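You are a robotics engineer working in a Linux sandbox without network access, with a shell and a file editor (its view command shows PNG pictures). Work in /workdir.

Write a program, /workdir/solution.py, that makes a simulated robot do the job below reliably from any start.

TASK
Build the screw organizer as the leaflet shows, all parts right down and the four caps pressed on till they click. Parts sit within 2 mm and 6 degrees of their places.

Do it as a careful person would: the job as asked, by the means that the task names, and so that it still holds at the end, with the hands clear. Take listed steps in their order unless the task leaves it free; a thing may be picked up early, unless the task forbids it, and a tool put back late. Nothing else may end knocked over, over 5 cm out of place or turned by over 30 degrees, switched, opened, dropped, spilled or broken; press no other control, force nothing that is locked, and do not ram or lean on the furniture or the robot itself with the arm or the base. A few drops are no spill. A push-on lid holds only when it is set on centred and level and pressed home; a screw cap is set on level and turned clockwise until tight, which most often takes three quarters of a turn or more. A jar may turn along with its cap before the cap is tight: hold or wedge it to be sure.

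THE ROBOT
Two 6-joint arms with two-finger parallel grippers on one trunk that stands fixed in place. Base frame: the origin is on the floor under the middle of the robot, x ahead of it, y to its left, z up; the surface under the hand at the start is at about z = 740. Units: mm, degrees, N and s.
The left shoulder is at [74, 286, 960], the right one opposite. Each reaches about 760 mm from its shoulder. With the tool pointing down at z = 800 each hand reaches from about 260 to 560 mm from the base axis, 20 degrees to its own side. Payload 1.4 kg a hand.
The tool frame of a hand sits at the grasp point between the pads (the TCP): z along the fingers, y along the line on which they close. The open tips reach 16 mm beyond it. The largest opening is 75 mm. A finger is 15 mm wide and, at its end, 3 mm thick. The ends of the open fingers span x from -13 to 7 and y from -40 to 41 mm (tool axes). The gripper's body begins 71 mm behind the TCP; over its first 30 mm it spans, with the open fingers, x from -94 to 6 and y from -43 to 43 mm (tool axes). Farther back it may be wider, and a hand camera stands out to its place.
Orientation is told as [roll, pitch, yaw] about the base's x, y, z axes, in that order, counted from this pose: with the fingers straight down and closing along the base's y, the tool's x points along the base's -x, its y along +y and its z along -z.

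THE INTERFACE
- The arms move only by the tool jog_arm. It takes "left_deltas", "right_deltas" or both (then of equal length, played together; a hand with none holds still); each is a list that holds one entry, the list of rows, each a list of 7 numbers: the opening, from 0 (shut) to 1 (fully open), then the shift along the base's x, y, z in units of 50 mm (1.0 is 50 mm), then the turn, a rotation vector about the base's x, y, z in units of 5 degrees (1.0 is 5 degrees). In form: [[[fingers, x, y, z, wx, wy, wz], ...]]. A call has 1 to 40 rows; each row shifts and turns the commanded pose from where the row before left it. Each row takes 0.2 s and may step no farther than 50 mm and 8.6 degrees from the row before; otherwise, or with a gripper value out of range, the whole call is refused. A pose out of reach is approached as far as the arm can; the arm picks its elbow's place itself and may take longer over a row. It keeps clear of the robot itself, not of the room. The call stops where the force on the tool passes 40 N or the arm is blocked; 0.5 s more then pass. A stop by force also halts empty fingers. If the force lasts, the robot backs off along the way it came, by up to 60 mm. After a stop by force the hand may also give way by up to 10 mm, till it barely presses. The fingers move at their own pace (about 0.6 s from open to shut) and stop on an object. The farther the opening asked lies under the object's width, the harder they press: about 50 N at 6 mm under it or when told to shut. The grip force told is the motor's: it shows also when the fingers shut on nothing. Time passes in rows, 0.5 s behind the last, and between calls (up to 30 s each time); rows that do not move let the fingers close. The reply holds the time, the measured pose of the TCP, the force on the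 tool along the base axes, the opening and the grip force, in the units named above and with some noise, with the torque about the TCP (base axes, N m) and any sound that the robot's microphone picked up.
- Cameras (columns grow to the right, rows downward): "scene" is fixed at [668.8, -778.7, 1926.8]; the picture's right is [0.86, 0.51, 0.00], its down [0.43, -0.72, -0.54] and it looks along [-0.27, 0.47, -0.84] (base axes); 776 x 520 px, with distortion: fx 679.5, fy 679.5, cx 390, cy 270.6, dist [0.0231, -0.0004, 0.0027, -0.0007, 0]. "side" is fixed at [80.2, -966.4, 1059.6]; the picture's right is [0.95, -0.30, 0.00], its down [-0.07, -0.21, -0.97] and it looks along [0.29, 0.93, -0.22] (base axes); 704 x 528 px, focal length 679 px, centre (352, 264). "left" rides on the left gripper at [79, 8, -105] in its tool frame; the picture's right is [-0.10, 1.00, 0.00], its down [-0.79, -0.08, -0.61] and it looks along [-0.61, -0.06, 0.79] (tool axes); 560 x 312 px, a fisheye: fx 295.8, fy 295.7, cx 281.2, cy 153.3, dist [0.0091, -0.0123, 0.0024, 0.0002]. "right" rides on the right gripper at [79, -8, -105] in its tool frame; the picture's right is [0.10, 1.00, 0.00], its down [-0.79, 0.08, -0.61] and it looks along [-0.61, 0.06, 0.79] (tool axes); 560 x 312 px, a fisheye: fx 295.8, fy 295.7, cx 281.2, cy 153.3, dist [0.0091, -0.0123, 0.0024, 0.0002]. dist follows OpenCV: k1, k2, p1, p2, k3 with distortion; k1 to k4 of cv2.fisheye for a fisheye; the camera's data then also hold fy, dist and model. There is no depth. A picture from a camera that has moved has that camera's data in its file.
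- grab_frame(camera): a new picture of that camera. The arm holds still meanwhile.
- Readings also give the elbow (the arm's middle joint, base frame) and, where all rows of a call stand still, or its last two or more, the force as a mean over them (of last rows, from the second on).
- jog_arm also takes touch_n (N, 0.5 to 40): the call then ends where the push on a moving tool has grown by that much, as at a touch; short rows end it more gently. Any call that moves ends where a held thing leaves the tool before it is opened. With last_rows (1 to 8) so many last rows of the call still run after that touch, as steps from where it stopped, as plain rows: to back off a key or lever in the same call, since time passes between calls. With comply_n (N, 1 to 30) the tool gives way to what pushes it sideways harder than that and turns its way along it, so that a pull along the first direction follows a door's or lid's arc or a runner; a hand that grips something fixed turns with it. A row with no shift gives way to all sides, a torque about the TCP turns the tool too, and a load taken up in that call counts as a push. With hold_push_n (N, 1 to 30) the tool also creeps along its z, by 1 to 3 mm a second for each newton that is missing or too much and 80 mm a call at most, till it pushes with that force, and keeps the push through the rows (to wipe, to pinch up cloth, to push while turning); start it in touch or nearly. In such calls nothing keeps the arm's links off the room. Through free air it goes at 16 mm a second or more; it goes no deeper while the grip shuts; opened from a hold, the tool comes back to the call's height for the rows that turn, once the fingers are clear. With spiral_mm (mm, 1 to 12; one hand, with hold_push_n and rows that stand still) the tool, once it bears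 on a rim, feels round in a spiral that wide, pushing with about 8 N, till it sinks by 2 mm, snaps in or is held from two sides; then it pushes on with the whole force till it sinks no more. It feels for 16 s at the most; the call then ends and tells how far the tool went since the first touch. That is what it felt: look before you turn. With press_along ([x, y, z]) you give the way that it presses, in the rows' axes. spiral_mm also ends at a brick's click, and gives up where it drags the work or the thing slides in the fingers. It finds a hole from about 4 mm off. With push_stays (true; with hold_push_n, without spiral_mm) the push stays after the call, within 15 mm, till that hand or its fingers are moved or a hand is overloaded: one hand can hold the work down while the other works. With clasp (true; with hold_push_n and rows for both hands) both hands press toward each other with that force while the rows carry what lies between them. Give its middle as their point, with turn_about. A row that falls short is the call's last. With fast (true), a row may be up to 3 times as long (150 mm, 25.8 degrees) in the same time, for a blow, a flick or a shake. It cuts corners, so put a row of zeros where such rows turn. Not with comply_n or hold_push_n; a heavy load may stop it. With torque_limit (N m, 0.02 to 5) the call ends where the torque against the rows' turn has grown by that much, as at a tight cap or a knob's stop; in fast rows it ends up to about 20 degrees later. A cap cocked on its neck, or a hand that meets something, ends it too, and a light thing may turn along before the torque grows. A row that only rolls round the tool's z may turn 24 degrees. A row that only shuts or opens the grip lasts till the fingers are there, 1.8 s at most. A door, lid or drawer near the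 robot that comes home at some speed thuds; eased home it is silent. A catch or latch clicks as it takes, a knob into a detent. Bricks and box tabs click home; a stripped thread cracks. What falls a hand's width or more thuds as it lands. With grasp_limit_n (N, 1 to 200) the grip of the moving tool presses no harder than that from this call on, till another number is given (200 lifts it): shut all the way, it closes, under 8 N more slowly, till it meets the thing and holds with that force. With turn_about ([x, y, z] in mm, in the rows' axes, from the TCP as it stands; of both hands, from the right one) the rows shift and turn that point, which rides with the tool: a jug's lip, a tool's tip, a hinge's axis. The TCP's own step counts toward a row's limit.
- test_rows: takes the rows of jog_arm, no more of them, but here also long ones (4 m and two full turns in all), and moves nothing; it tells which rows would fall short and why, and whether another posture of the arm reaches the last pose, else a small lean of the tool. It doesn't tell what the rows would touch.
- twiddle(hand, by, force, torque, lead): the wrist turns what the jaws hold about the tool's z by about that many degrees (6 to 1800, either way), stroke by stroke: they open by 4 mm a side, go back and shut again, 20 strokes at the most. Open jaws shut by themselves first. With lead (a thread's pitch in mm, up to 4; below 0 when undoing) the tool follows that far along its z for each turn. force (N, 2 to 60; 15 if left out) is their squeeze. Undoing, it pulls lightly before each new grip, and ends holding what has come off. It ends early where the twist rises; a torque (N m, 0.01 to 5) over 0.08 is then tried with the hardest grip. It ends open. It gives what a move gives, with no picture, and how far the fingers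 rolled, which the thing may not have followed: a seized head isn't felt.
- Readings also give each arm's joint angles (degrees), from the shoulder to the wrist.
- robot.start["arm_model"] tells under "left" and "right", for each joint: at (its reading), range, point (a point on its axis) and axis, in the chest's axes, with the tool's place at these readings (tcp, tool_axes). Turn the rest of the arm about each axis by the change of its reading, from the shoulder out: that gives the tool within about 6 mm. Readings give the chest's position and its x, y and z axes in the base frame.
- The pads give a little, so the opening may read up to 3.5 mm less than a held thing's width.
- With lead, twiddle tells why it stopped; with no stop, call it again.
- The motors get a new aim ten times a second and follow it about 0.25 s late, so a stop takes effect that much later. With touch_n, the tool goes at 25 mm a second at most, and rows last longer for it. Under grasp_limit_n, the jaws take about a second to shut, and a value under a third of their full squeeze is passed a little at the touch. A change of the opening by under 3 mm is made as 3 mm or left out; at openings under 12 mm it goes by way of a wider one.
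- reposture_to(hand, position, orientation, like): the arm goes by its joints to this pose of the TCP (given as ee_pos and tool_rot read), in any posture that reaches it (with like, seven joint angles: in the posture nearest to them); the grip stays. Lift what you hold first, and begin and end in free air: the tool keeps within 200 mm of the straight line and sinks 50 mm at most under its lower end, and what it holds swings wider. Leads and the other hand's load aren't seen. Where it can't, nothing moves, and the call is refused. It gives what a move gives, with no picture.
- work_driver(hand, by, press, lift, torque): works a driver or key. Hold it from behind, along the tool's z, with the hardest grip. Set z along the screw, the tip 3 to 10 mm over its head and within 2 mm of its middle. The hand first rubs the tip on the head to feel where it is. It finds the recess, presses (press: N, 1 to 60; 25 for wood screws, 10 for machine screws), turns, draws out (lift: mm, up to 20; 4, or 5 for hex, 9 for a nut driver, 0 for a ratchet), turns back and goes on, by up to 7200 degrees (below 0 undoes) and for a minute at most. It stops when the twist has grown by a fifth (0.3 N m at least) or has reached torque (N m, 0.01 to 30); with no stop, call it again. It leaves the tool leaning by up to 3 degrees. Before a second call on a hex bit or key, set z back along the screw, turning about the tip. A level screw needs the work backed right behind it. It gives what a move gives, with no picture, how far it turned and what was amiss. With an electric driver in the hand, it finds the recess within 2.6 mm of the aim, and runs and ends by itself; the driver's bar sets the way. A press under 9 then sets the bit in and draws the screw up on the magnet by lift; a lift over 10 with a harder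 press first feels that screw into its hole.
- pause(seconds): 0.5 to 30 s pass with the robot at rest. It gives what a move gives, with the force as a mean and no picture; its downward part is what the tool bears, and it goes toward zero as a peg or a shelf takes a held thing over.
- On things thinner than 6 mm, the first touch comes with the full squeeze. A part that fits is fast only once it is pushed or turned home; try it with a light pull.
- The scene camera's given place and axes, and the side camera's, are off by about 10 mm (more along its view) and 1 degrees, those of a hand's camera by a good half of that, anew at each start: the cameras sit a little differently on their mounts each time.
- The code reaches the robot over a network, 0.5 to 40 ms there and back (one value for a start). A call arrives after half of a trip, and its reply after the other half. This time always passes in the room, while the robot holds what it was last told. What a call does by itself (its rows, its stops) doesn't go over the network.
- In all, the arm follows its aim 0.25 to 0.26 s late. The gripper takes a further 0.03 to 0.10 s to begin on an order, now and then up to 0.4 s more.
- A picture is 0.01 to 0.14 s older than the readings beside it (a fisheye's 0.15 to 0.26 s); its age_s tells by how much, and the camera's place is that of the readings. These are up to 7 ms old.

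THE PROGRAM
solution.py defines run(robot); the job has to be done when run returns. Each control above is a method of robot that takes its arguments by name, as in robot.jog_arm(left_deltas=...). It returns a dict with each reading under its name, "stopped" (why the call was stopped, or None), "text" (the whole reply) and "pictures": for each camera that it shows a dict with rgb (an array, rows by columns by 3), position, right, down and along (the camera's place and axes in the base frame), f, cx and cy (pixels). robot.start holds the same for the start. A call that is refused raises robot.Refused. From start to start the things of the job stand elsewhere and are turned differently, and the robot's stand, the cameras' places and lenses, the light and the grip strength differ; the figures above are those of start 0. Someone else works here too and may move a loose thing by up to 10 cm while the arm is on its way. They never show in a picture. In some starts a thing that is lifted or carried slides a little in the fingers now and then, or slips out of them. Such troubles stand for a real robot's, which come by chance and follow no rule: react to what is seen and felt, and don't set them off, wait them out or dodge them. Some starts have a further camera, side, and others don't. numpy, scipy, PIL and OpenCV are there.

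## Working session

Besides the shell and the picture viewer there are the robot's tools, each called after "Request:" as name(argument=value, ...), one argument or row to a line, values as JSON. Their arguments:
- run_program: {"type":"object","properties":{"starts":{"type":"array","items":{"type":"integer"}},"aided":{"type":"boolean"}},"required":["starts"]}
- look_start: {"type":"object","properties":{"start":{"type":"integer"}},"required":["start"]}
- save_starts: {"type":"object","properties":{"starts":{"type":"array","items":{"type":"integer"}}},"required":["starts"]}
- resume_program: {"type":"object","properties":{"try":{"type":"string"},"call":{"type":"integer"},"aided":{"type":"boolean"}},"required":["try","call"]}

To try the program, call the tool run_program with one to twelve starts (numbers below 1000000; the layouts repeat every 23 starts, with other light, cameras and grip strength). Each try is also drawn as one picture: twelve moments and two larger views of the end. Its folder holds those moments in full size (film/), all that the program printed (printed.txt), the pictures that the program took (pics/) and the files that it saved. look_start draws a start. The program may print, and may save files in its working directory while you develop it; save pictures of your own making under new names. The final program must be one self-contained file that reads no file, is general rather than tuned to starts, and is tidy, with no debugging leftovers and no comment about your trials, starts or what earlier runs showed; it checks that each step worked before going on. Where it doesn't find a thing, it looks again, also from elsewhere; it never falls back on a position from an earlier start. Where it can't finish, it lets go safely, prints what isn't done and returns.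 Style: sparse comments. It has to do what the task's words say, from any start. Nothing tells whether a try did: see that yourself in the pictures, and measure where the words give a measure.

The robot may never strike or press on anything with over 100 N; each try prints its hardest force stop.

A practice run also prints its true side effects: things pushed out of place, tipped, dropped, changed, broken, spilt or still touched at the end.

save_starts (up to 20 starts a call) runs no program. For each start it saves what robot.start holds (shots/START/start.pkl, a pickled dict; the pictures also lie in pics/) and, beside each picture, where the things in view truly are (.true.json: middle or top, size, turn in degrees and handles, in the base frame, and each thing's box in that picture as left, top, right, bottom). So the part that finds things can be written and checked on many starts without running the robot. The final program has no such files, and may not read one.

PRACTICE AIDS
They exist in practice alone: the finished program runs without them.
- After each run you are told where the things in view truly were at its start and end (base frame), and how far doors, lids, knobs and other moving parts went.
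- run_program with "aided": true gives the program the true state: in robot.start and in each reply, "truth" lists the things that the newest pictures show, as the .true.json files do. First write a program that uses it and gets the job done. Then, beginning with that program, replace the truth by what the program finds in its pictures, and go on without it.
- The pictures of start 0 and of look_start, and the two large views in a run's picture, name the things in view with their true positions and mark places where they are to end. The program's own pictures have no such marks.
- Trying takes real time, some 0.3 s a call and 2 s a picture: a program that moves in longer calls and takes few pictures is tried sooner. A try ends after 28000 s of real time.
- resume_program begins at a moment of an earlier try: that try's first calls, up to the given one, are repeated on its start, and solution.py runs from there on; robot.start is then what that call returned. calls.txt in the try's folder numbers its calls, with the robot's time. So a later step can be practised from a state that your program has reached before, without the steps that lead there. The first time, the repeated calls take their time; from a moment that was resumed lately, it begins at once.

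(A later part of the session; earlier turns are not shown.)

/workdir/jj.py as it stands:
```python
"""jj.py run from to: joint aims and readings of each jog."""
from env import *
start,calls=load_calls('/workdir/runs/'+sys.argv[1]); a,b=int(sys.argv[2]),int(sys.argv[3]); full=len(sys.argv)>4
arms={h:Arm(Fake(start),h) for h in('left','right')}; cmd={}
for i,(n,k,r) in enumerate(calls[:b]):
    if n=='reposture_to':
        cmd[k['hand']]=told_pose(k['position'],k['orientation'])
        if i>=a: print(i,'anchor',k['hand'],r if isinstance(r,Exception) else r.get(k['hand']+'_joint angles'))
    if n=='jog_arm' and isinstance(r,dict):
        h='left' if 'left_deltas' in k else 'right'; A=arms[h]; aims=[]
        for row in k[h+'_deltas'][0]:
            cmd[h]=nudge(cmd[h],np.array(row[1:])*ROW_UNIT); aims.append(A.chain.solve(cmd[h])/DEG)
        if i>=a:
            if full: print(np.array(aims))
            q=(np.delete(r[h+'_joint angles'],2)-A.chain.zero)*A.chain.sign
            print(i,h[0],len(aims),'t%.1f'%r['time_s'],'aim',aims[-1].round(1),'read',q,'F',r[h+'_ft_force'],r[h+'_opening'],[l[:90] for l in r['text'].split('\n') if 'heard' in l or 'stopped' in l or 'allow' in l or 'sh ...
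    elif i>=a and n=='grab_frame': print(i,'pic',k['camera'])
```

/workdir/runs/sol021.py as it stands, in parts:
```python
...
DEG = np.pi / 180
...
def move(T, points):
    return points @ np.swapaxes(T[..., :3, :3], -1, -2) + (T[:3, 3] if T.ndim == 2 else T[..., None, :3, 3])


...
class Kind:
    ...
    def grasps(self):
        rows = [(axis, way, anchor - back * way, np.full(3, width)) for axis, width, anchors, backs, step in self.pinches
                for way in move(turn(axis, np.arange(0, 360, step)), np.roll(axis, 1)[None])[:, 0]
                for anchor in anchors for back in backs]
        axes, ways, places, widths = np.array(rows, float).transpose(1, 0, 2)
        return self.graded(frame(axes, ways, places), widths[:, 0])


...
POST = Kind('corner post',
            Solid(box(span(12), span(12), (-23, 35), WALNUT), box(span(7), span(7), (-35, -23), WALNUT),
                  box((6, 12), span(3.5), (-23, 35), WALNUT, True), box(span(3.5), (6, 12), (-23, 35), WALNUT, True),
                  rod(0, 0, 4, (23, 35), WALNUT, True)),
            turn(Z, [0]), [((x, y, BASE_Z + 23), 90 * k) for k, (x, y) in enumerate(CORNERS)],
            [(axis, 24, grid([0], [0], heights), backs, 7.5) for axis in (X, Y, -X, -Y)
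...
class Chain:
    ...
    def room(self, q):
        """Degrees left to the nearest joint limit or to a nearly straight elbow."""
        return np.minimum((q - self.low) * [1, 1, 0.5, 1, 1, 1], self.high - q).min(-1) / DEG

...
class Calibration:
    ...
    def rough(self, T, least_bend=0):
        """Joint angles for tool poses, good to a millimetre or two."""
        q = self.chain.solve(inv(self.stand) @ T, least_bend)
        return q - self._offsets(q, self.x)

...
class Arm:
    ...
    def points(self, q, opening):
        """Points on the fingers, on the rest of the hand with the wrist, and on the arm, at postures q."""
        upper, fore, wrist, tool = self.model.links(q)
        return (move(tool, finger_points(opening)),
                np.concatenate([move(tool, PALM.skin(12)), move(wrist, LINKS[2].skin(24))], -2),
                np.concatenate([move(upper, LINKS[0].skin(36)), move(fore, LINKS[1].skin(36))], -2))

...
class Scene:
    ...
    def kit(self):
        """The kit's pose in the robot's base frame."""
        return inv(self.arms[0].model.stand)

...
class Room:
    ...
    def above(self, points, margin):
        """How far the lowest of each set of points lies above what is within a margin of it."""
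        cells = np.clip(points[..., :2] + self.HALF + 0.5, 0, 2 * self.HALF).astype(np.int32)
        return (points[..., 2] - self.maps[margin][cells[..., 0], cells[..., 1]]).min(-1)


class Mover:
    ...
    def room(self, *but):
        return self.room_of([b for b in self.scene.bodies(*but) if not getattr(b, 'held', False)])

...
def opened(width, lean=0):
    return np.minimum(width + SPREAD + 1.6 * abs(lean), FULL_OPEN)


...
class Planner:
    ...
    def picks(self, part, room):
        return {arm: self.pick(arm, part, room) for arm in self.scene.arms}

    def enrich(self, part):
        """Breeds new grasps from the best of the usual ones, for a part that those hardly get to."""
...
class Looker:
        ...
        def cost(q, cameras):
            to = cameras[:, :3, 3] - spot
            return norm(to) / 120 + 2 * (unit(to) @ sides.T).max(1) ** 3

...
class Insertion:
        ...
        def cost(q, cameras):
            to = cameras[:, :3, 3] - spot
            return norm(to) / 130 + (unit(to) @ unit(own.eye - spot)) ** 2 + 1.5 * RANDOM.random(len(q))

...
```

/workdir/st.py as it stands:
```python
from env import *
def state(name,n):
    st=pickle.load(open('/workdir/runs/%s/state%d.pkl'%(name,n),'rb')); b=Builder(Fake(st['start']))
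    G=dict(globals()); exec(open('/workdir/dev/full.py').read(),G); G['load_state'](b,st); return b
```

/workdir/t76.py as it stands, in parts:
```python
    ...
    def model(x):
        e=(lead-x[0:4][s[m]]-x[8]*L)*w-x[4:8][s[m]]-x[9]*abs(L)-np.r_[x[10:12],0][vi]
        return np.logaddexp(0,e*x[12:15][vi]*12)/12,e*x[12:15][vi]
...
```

```bash
cd /workdir; python jj.py 021_start118 470 505 | cut -c1-130; awk '/=== step 8 call 454/{on=1} on&&/trim/{c++; if(c<22) print}' runs/021_start118/dev.txt | sed 's/  */ /g' | cut -c1-150
```

```text
470 l 39 t711.0 aim [-32.1  55.1  42.1  53.8  33.8  49.6] read [-32.1  54.2  45.9  52.3  33.2  49.9] F [-2.3, 1.7, -1.9] 4.9 ["lef
471 r 17 t717.6 aim [ -1.7  50.1  58.5  79.  -60.9  43.6] read [ -1.8  51.   57.3  79.7 -60.7  43.2] F [5.1, -1.9, 0.2] 0.0 ["righ
472 pic left
473 pic right
474 l 9 t720.2 aim [-31.7  54.9  48.7  47.6  34.6  49.6] read [-31.9  54.4  51.2  46.6  34.   49.8] F [8.3, -3.7, 2.6] 4.9 ["left 
475 l 2 t721.1 aim [-32.   53.9  50.3  46.3  34.2  49.8] read [-32.   53.3  52.6  45.3  34.   49.9] F [6.7, -4.2, 1.2] 4.9 ["left 
476 l 2 t722.1 aim [-32.1  53.4  51.8  45.   34.2  49.7] read [-32.   53.3  53.3  44.4  34.   49.9] F [7.8, -3.7, 1.2] 4.9 ["left 
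477 pic left
478 pic right
479 l 6 t724.1 aim [-31.7  55.   48.6  47.8  34.5  49.8] read [-31.9  54.4  51.2  46.5  34.   49.9] F [0.5, 0.1, -1.0] 4.9 ["left 
480 l 2 t725.0 aim [-32.   54.   50.4  46.3  33.9  49.8] read [-32.1  53.3  52.5  45.1  33.4  49.9] F [4.2, -3.0, 0.5] 4.9 ["left 
481 l 2 t726.0 aim [-32.1  53.5  51.7  45.6  33.6  50.3] read [-32.1  53.3  53.3  45.1  33.4  50.3] F [4.1, -2.5, 0.1] 4.9 ["left 
482 pic left
483 pic right
484 l 7 t728.3 aim [-31.6  55.   48.4  47.9  34.8  49.8] read [-31.9  55.   50.2  47.4  34.   49.8] F [1.5, -1.7, -0.3] 4.9 ["left
485 l 2 t729.2 aim [-31.9  54.4  49.4  47.1  34.2  50. ] read [-32.   54.1  51.3  46.3  33.9  50.3] F [6.2, -3.0, 1.2] 4.9 ["left 
486 l 2 t730.1 aim [-32.1  53.8  50.5  46.9  33.7  50.8] read [-32.1  53.4  53.   46.1  33.1  50.8] F [7.0, -3.7, 0.6] 4.9 ["left 
487 pic left
488 pic right
489 l 7 t732.4 aim [-31.7  55.1  48.6  47.8  34.7  49.8] read [-31.8  54.5  50.9  47.1  33.8  49.9] F [2.0, -1.4, 0.0] 4.9 ["left 
490 l 2 t733.3 aim [-31.9  54.2  50.1  46.8  34.   50.1] read [-31.9  53.7  51.8  45.9  33.7  50.2] F [-3.4, 1.4, -1.7] 4.9 ["left
491 l 2 t734.2 aim [-32.   53.9  51.   46.4  34.   50.8] read [-32.   53.7  52.2  45.9  33.7  51. ] F [4.0, -2.4, 0.4] 4.9 ["left 
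492 pic left
493 pic right
494 l 6 t736.3 aim [-31.7  55.1  48.3  47.9  34.6  49.8] read [-31.9  54.5  51.   46.9  33.9  50.1] F [5.8, -2.6, 1.0] 4.9 ["left 
495 l 2 t737.2 aim [-31.9  54.   50.2  46.4  34.2  50. ] read [-32.1  53.9  52.3  45.4  33.9  50.2] F [5.2, -3.9, 0.2] 4.9 ["left 
496 l 2 t738.2 aim [-32.1  53.4  51.5  45.9  33.7  50.6] read [-32.1  52.5  54.6  44.6  33.   50.6] F [4.0, -2.1, 0.3] 4.9 ["left 
497 pic left
498 pic right
499 l 7 t740.4 aim [-31.7  55.1  48.4  47.9  34.7  49.9] read [-31.8  54.3  51.5  46.6  34.   50. ] F [-3.1, 2.0, -1.8] 4.9 ["left
500 l 6 t742.2 aim [-31.9  53.9  50.6  46.1  34.3  50.1] read [-31.9  53.5  52.5  45.6  34.   50.4] F [-1.1, 0.1, -1.2] 4.9 ["left
501 l 2 t743.1 aim [-31.9  53.4  51.7  45.3  34.2  50.1] read [-31.9  53.5  52.9  44.5  34.   50.3] F [4.6, -1.7, 1.2] 4.9 ["left 
502 pic left
503 pic right
504 l 7 t745.3 aim [-32.   56.5  52.1  45.1  34.2  50.1] read [-32.   54.6  53.2  44.4  34.   50.3] F [-1.0, 0.0, 2.0] 4.9 ["left 
 trim [-1.55 0.65 -1.87 -0.01 0.09 0.04] [-0. -0.7 -0. -0.46 -0. -0. ]
 trim [-1.35 0.61 -0.85 -0.14 -0.37 0.03] [-0. -0. -0.55 -0.19 -0. 0.06]
 trim [-1.81 0.76 -2.74 -0.14 -0.34 -0.01] [-0. -0.67 -0.62 -0. -0. 0.07]
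 trim [-1.58 0.67 -0.77 -0.25 -0.65 -0.09] [-0. -0. -0.55 -0.26 -0. 0.06]
 trim [-2.95 1.29 -4.14 -0.06 0.29 0.22] [-0. -0.55 -0. -0.39 -0. 0.21]
 trim [ 0.78 4.58 2.36 14.89 -3.56 -2.34 0.5 0.36 0.08] [-0. -0.47 -0. -0.79 -0. 0.11]
 trim [ 0.7 4.63 1.91 13.22 -1.51 -1.03 0.2 -0.08 0.06] [-0. -0. -0. -0.83 -0. -0. ]
 trim [ 0.51 4.21 1.63 14.13 -3.13 -2.2 0.38 0.34 0.09] [-0. -0.44 -0. -0.71 -0.08 0.19]
 trim [ 0.68 0.36 1.92 5.38 -1.16 -0.61 0.23 -0.39 0.21] [-0. -0. -0. -0. -0. 0.55]
 trim [ 0.62 3.41 2.1 14.56 -3.77 -2.28 0.61 0.47 0.17] [-0. -0.51 -0. -0.69 -0. 0.31]
 trim [ 0.58 3.48 1.81 10.16 -2.27 -1.29 0.4 -0.02 -0. ] [-0. -0.4 -0. -0. -0.38 0.73]
 trim [ 1.11 3.35 3.36 14.75 -2.96 -1.38 0.65 0.26 0.19] [-0. -0.33 -0. -0.76 -0. 0.25]
 trim [ 0.83 1.86 2.39 7.24 -1.04 -0.19 0.35 -0.3 0.08] [-0. -0. -0. -0. -0. 0.74]
 trim [ 0.92 4.7 2.8 15.26 -3.55 -2.16 0.57 0.31 0.06] [-0. -0.44 -0. -0.9 -0. 0.05]
 trim [ 0.54 2.48 1.64 8.26 -3.47 -2.66 0.33 -0.07 0.05] [-0. -0.64 -0. -0. -0.27 0.57]
 trim [ 0.97 4.79 2.92 17.19 -3.65 -2.37 0.53 0.38 0.14] [-0. -0.46 -0. -0.94 -0. 0.19]
 trim [ 0.93 4.88 2.62 13.69 -2.21 -1.42 0.32 -0.05 0.02] [-0. -0.22 -0. -0.86 -0. -0. ]
 trim [ 0.68 8.78 0.38 2.38 -1.92 -1.22 0.28 0.1 -0.21] [-0. -0.27 -0. -0.39 -0.24 -0. ]
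 trim [ 2.06 -7.46 1.02 -2.07 -2.15 -0.89 0.52 -0.5 0.04] [-0. -0.24 -0. -0. 0.52 -0.2 ]
 trim [ 2.29 1.26 1.1 2.57 -3.2 -2.03 0.48 -0.11 0.17] [-0. -0.49 -0. -0. -0. 0.48]
 trim [ 2.85 5.68 1.28 1.59 -5.48 -4.57 0.37 -0.58 -0.13] [-0. -0.93 -0. -0.46 -0. -0.47]
```

```bash
cd /workdir; for s in 118 137 122; do echo == $s; grep -n "travel\|TROUBLE.*stopped" runs/021_start$s/dev.txt | sed 's/  */ /g' | awk '/TROUBLE/{print; next} {o=($0 ~ /travel left/); if(o) print}' | cut -c1-75 | grep -A5 -B3 TROUBLE | head -14; done
cat > t91.py <<'EOF'
from st import *
b=state('021_start132',187); sc=b.scene
for p in sc.loose:
    if p.kind is POST:
        print(p.T,p.certain,(sc.kit@p.T)[:3,3]); b.planner.enrich(p); room=b.mover.room(p)
        for arm,r in b.planner.picks(p,room).items():
            k=np.argsort(r.cost)[:3]; print(arm.hand,r.cost[k],POST.grasps[0][k][:,:3,3],POST.grasps[0][k][:,:3,2],r.stances[k])
        arm=sc.arms[0]; G,W,weak=POST.grasps; tools=p.T@G
        q=arm.model.rough(tools); free=arm.chain.room(q); ok=(abs(tools[:,2,1])<0.42)&(tools[:,2,2]<0.05)&(tools[:,2,3]>5)&(free>2)
        print(ok.sum())
        f,h,l=arm.points(q[ok],opened(W[ok])); x=move(sc.kit,h)[...,0].min(1); t=room.above(f,2); bd=room.above(h,5)
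        for k in np.argsort(-np.minimum(np.minimum(x-133,t),bd))[:12]: print((q[ok][k]/DEG).round(),x[k].round(),t[k].round(1),bd[k].round(1),tools[ok][k][:3,2],tools[ok][k][:3,1])
EOF
python t91.py
```

```text
== 118
67: travel left [-0.12 -0.21 0.1 -0.05 0.03 -0.12] [ 0.08 -0.05 0.05 -0.05 
131: travel left [ 0.12 -0.24 0.31 -0.07 0.09 0.07] [ 0.07 -0.03 0.02 -0.04
144: travel left [-0.46 -0.07 0.11 0.14 -0.05 -0.17] [ 0.12 -0.02 0.01 -0.0
216:TROUBLE the right arm was stopped: stopped in row 7 (right hand): the h
219: travel left [-0.32 -0.34 1.09 -0.73 0.12 0.05] [ 0.15 0.01 -0.05 0.01 
222: travel left [ 0.02 -1.11 2.83 -1.76 -0.43 -0.15] [ 0.15 0.07 -0.11 0.0
225: travel left [ 0.13 -0.53 1.71 -1.47 -0.32 0.36] [ 0.14 0.13 -0.17 0.13
228: travel left [ 0.06 -0.11 1.22 -1.13 -0.02 0.34] [ 0.13 0.14 -0.23 0.19
231: travel left [ 0.03 0.2 0.7 -1.22 -0.06 0.39] [ 0.13 0.12 -0.29 0.25 0.
== 137
322: travel left [-0.03 0.38 0.07 0.03 0. -0.1 ] [-0.02 -0.05 0.01 0.03 0.0
339: travel left [-0.05 -0.07 0.94 -0.51 0.22 0.08] [-0.02 -0.04 -0.05 0.08
392: travel left [ 0.14 0.36 0.18 0.25 0.06 -0.17] [-0.03 -0.08 -0.06 0.06 
450:TROUBLE the right arm was stopped: stopped in row 4 (right hand): the a
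497:TROUBLE the right arm was stopped: stopped in row 4 (right hand): the a
552: travel left [ 0.07 0.34 -0.01 -0.1 0.08 -0.56] [-0.04 -0.11 -0.06 0.06
665: travel left [ 0.08 0.66 -0.26 0. -0.35 -0.88] [-0.04 -0.17 -0.04 0.06 
747: travel left [ 0.29 -0.07 1.21 -0.8 0.34 -0.04] [-0.07 -0.16 -0.1 0.12 
752: travel left [ 0.13 0.08 0.66 -1.24 0.24 -0.36] [-0.09 -0.17 -0.16 0.18
843: travel left [-0.12 -0.67 2.34 -2.02 0.64 -0.17] [-0.07 -0.11 -0.22 0.2
== 122
452: travel left [-0.12 -0.96 1.19 -0.33 -0.11 -0.12] [ 0.04 -0.11 -0.08 0.
469: travel left [-0.16 -0.35 0.14 0.77 -0.2 -0.1 ] [ 0.05 -0.08 -0.09 -0.0
488: travel left [ 0.18 -0.13 0.29 -0.15 0.28 0.24] [ 0.04 -0.07 -0.12 -0.0
575:TROUBLE the right arm was stopped: stopped in row 4 (right hand): the a
577: travel left [0.27 0.08 0.08 0.1 0.13 0.19] [ 0.04 -0.07 -0.13 -0.03 0.
587:TROUBLE the right arm was stopped: stopped in row 3 (right hand): the h
616: travel left [ 0.52 -0.3 1.68 -1.76 1.21 0.31] [-0.02 -0.04 -0.19 0.03 
690: travel left [ 0.99 -0.08 1.07 -1.09 0.9 1.23] [-0.08 -0.04 -0.25 0.09 
695: travel left [0.24 0.65 0.11 1.01 0.34 0.95] [-0.1 -0.1 -0.26 0.03 -0.1
709: travel left [ 0.11 0.45 0.94 -1.24 0.9 0.03] [-0.11 -0.14 -0.32 0.09 -
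823: travel left [ 1.05 0.32 0.64 -0.78 0.99 1.36] [-0.17 -0.17 -0.38 0.15 
[[  -0.06    0.     -1.   -188.19]
 [  -1.      0.      0.06  322.28]
 [   0.      1.      0.     12.23]
 [   0.      0.      0.      1.  ]] True [187.37 299.85 750.73]
left [1012.4  1017.17 1021.11] [[  0.    11.9  -20.57]
 [  0.     6.94 -15.91]
 [  0.    11.59 -22.11]] [[ 0.   -0.99  0.13]
 [ 0.   -0.99  0.13]
 [ 0.   -0.97  0.26]] [[0 0]
 [0 0]
 [0 0]]
right [1108.32 1113.81 1114.  ] [[  0.     1.57 -30.9 ]
 [  7.52  11.81   0.  ]
 [  8.03  11.47   0.  ]] [[ 0.   -0.13  0.99]
 [-0.54 -0.84  0.  ]
 [-0.57 -0.82  0.  ]] [[  0 -40]
 [  0   0]
 [  0   0]]
442
[ -1.  17. 146.  22.  -0.   2.] 121.0 -9.5 9.8 [-0.13  0.01 -0.99] [ 0.06  1.   -0.  ]
[ -1.  18. 147.  20.  -0.   2.] 116.0 -13.7 3.5 [-0.13  0.01 -0.99] [ 0.06  1.   -0.  ]
[ -1.  25. 138.  29.  -0.   1.] 140.0 -20.6 -1.4 [-0.26  0.01 -0.97] [ 0.06  1.   -0.  ]
[ -1.  20. 147.  18.  -0.   2.] 115.0 -20.6 -3.5 [-0.13  0.01 -0.99] [ 0.06  1.   -0.  ]
[ -1.  24. 142.  26.  -0.   2.] 124.0 -23.6 -9.2 [-0.26  0.01 -0.97] [ 0.06  1.   -0.  ]
[ -1.  25. 140.  27.  -0.   1.] 135.0 -24.7 -6.5 [-0.26  0.01 -0.97] [ 0.06  1.   -0.  ]
[ -1.  16. 149.  19.  -0.   2.] 105.0 -11.2 2.1 [-0.13  0.01 -0.99] [ 0.06  1.   -0.  ]
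[ -1.  18. 150.  16.  -0.   2.] 104.0 -17.3 -4.9 [-0.13  0.01 -0.99] [ 0.06  1.   -0.  ]
[ -1.  25. 143.  24.  -0.   2.] 122.0 -30.0 -15.9 [-0.26  0.01 -0.97] [ 0.06  1.   -0.  ]
[ -1.  10. 153.  14.   0.   2.] 103.0 2.5 -0.2 [-0. -0. -1.] [ 0.06  1.   -0.  ]
[ -2.  32. 131.  36.  -1.   1.] 161.0 -30.8 -9.5 [-0.38  0.02 -0.92] [ 0.06  1.   -0.  ]
[ -1.  26. 140.  25.  -0.   1.] 133.0 -31.5 -13.3 [-0.26  0.01 -0.97] [ 0.06  1.   -0.  ]
```

```bash
cd /workdir; ls -d runs/*_start{17,40,63,86,109} 2>/dev/null; grep -n "short\|TEXT" runs/019_start109/dev.txt | head -4 | cut -c1-400; grep -n "holds corner post\|TROUBLE" runs/*_start{17,40,63,86}/dev.txt 2>/dev/null | cut -c1-220 | head -30; python jj.py 019_start109 228 242 | cut -c1-250; sed -n '/^class Calibration/,/def solve/p' src/d_arm.py
```

```text
runs/007_start17
runs/015_start86
runs/019_start109
329:TEXT left ["left hand out of reach, approached as far as the arm can: row 2 (row 2: the arm would meet the robot's body; short by 5.0 mm and 0.0 degrees)"]
346:TEXT left ["left hand out of reach, approached as far as the arm can: row 3 (row 3: the arm would meet the robot's body; short by 5.0 mm and 0.0 degrees)"]
363:TEXT left ["left hand out of reach, approached as far as the arm can: row 3 (row 3: the arm would meet the robot's body; short by 9.0 mm and 0.0 degrees)"]
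380:TEXT left ["left hand out of reach, approached as far as the arm can: row 5 (row 5: the arm would meet the robot's body; short by 6.0 mm and 0.0 degrees)"]
runs/015_start86/dev.txt:60:holds corner post 0.8 [('left', [0.0, -4.0, 26.0], [0.0, 0.5, -0.87])]
runs/015_start86/dev.txt:74:holds corner post -4.6 [('left', [-0.0, -5.0, 27.0], [0.0, 0.48, -0.88])]
runs/015_start86/dev.txt:123:TROUBLE no grasp takes the corner post to its place
runs/015_start86/dev.txt:142:holds corner post 0.6 [('left', [0.0, 0.0, 20.0], [0.0, 0.13, -0.99])]
runs/015_start86/dev.txt:158:holds corner post -4.8 [('left', [-0.0, 0.0, 20.0], [0.0, 0.12, -0.99])]
runs/015_start86/dev.txt:203:holds corner post 9.0 [('left', [15.0, 0.0, -20.0], [-1.0, 0.0, 0.03]), ('right', [0.0, 0.0, 20.0], [0.0, 0.26, -0.97])]
runs/015_start86/dev.txt:215:holds corner post 7.9 [('left', [15.0, -0.0, -20.0], [-1.0, 0.0, 0.03]), ('right', [0.0, -1.0, 15.0], [0.0, 0.13, -0.99])]
runs/015_start86/dev.txt:230:holds corner post -4.8 [('right', [-0.0, 0.0, 15.0], [0.0, 0.12, -0.99])]
runs/015_start86/dev.txt:303:TROUBLE no grasp takes the corner post to its place
runs/015_start86/dev.txt:314:TROUBLE no grasp takes the corner post to its place
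runs/015_start86/dev.txt:319:TROUBLE no grasp takes the corner post to its place
runs/015_start86/dev.txt:324:TROUBLE no grasp takes the corner post to its place
runs/015_start86/dev.txt:329:TROUBLE no grasp takes the corner post to its place
runs/015_start86/dev.txt:334:TROUBLE no grasp takes the corner post to its place
runs/015_start86/dev.txt:339:TROUBLE no grasp takes the corner post to its place
runs/015_start86/dev.txt:344:TROUBLE no grasp takes the corner post to its place
runs/015_start86/dev.txt:349:TROUBLE no grasp takes the corner post to its place
runs/015_start86/dev.txt:354:TROUBLE no grasp takes the corner post to its place
228 pic scene
229 l 12 t405.3 aim [ -0.2 -12.4 135.1  58.3   0.    3.5] read [ -1.2 -11.6 134.4  58.8  -0.    3.6] F [0.6, -1.2, -0.6] 39.6 ["left joints allow a turn about the tool's z of: [120.0, -130.0]"]
230 pic left
231 l 5 t406.9 aim [  0.4 -12.8 135.2  58.1   0.1   3.8] read [ -0.6 -11.9 134.6  58.7  -0.    3.8] F [1.0, 0.0, 0.2] 39.6 ["left joints allow a turn about the tool's z of: [120.0, -130.0]"]
232 l 17 t407.9 aim [  0.    6.4 150.3  23.9   0.1   3.3] read [ -0.8 -10.  135.9  55.1  -0.    3.7] F [1.2, -0.6, 2.8] 39.6 ['left hand out of reach, approached as far as the arm can: row 2 (row 2: the arm would meet', "left joints allow a turn abou
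233 anchor left [1.0, -10.0, 0.0, 135.9, 54.9, 90.0, -3.7]
234 l 14 t411.9 aim [ -0.2 -14.2 113.1  81.8   0.1   4.2] read [ -0.3 -14.  113.4  81.5  -0.    4.2] F [-1.2, 0.0, -1.8] 39.6 ["left joints allow a turn about the tool's z of: [120.0, -130.0]"]
235 pic scene
236 l 22 t417.3 aim [ -9.7   6.4 134.5  58.4 -15.8 -98.9] read [ -9.7   6.2 134.4  58.8 -15.6 -98.9] F [-1.3, 0.4, -0.1] 39.6 ["left joints allow a turn about the tool's z of: [230.0, -10.0]"]
237 pic left
238 l 37 t427.0 aim [-21.8  28.  117.4  69.9  -2.8 111.8] read [-21.8  28.  117.7  69.6  -2.6 111.9] F [-1.4, 1.4, -0.1] 39.6 ["left joints allow a turn about the tool's z of: [0.0, -240.0]"]
239 pic left
240 pic scene
241 l 31 t449.8 aim [  0.1 -10.7 133.6  59.8  -0.3   3.3] read [ -0.  -10.5 133.4  60.2  -0.3   2.9] F [1.5, 0.2, 0.1] 39.6 ["left joints allow a turn about the tool's z of: [120.0, -130.0]"]
class Calibration:
    """A Kalman filter for all that sets the true arm off from its readings, fed by its own camera.

    The rows of x: the stand, joint zeros, sag, play taken up by gravity, link lengths, the camera's mount,
    and joint errors that hold only near the present posture.
    """

    def __init__(self, chain, mount):
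        self.chain, self.nominal_mount = chain, mount
        self.kit = pose([450, 0, TABLE_HEIGHT])
        lengths, angles = np.ones(6), np.full(6, DEG)
        both = np.r_[lengths[:3], angles[:3]]
        self.x = np.array([both * [0, 0, 0, 0, -.6, 0], 0 * angles, angles * [0, .055, .025, .08, .02, 0],
                           angles * [0, 0, 0, .16, .14, 0], 0 * lengths, 0 * both, 0 * angles])
        self.sd = np.array([both * [20, 20, 3, .4, .6, 1.2], angles * [.01, .7, .7, 2.2, 2.2, 2.6],
                            angles * [0, .03, .03, .08, .06, 0], angles * [0, 0, 0, .08, .08, 0], lengths,
                            both * [6, 6, 7, .6, .6, .7], angles * [.04, .03, .03, .08, .1, .06]])
        self.P = np.diag(self.sd.ravel() ** 2)

    def _offsets(self, q, x):
        load = self.chain.load(q)
        return x[..., 1, :] + x[..., 2, :] * load + x[..., 3, :] * np.tanh(5 * load) + x[..., 6, :]

    def _stand(self, x):
        root = pose(self.chain.root)
        return inv(self.kit) @ nudge(root, x[..., 0, :]) @ inv(root)

    @property
    def stand(self):
        return self._stand(self.x)

    def links(self, q, x=None):
        x = self.x if x is None else x
        stand = self._stand(x)
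        return [stand @ T for T in self.chain.links(q + self._offsets(q, x), x[..., 4, :])]

    def tool(self, q):
        return self.links(q)[3]

    def mount(self, x=None):
        return nudge(self.nominal_mount, (self.x if x is None else x)[..., 5, :])

    def rough(self, T, least_bend=0):
        """Joint angles for tool poses, good to a millimetre or two."""
        q = self.chain.solve(inv(self.stand) @ T, least_bend)
        return q - self._offsets(q, self.x)

    def solve(self, T):
```

```bash
cd /workdir; python - <<'EOF'
import cv2,numpy as np
a=cv2.imread('runs/021_start132/pics/000_scene.png'); import glob
fs=sorted(glob.glob('runs/021_start132/pics/*'))
print([f.split('/')[-1] for f in fs if f.endswith('png')][:30])
b=cv2.imread('runs/021_start132/pics/000_side.png')
ims=[a] + ([cv2.resize(b,(693,520))] if b is not None else [])
cv2.imwrite('v/a.png',np.hstack(ims))
EOF
```

```text
['000_left.png', '000_right.png', '000_scene.png', '000_side.png', '001_scene.png', '002_side.png', '003_scene.png', '006_left.png', '009_left.png', '011_left.png', '014_left.png', '019_right.png', '021_right.png', '024_right.png', '026_right.png', '029_scene.png', '030_side.png', '031_scene.png', '032_scene.png', '033_scene.png', '036_left.png', '038_left.png', '042_left.png', '046_left.png', '047_right.png', '051_left.png', '052_right.png', '054_left.png', '055_right.png', '057_left.png']
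```

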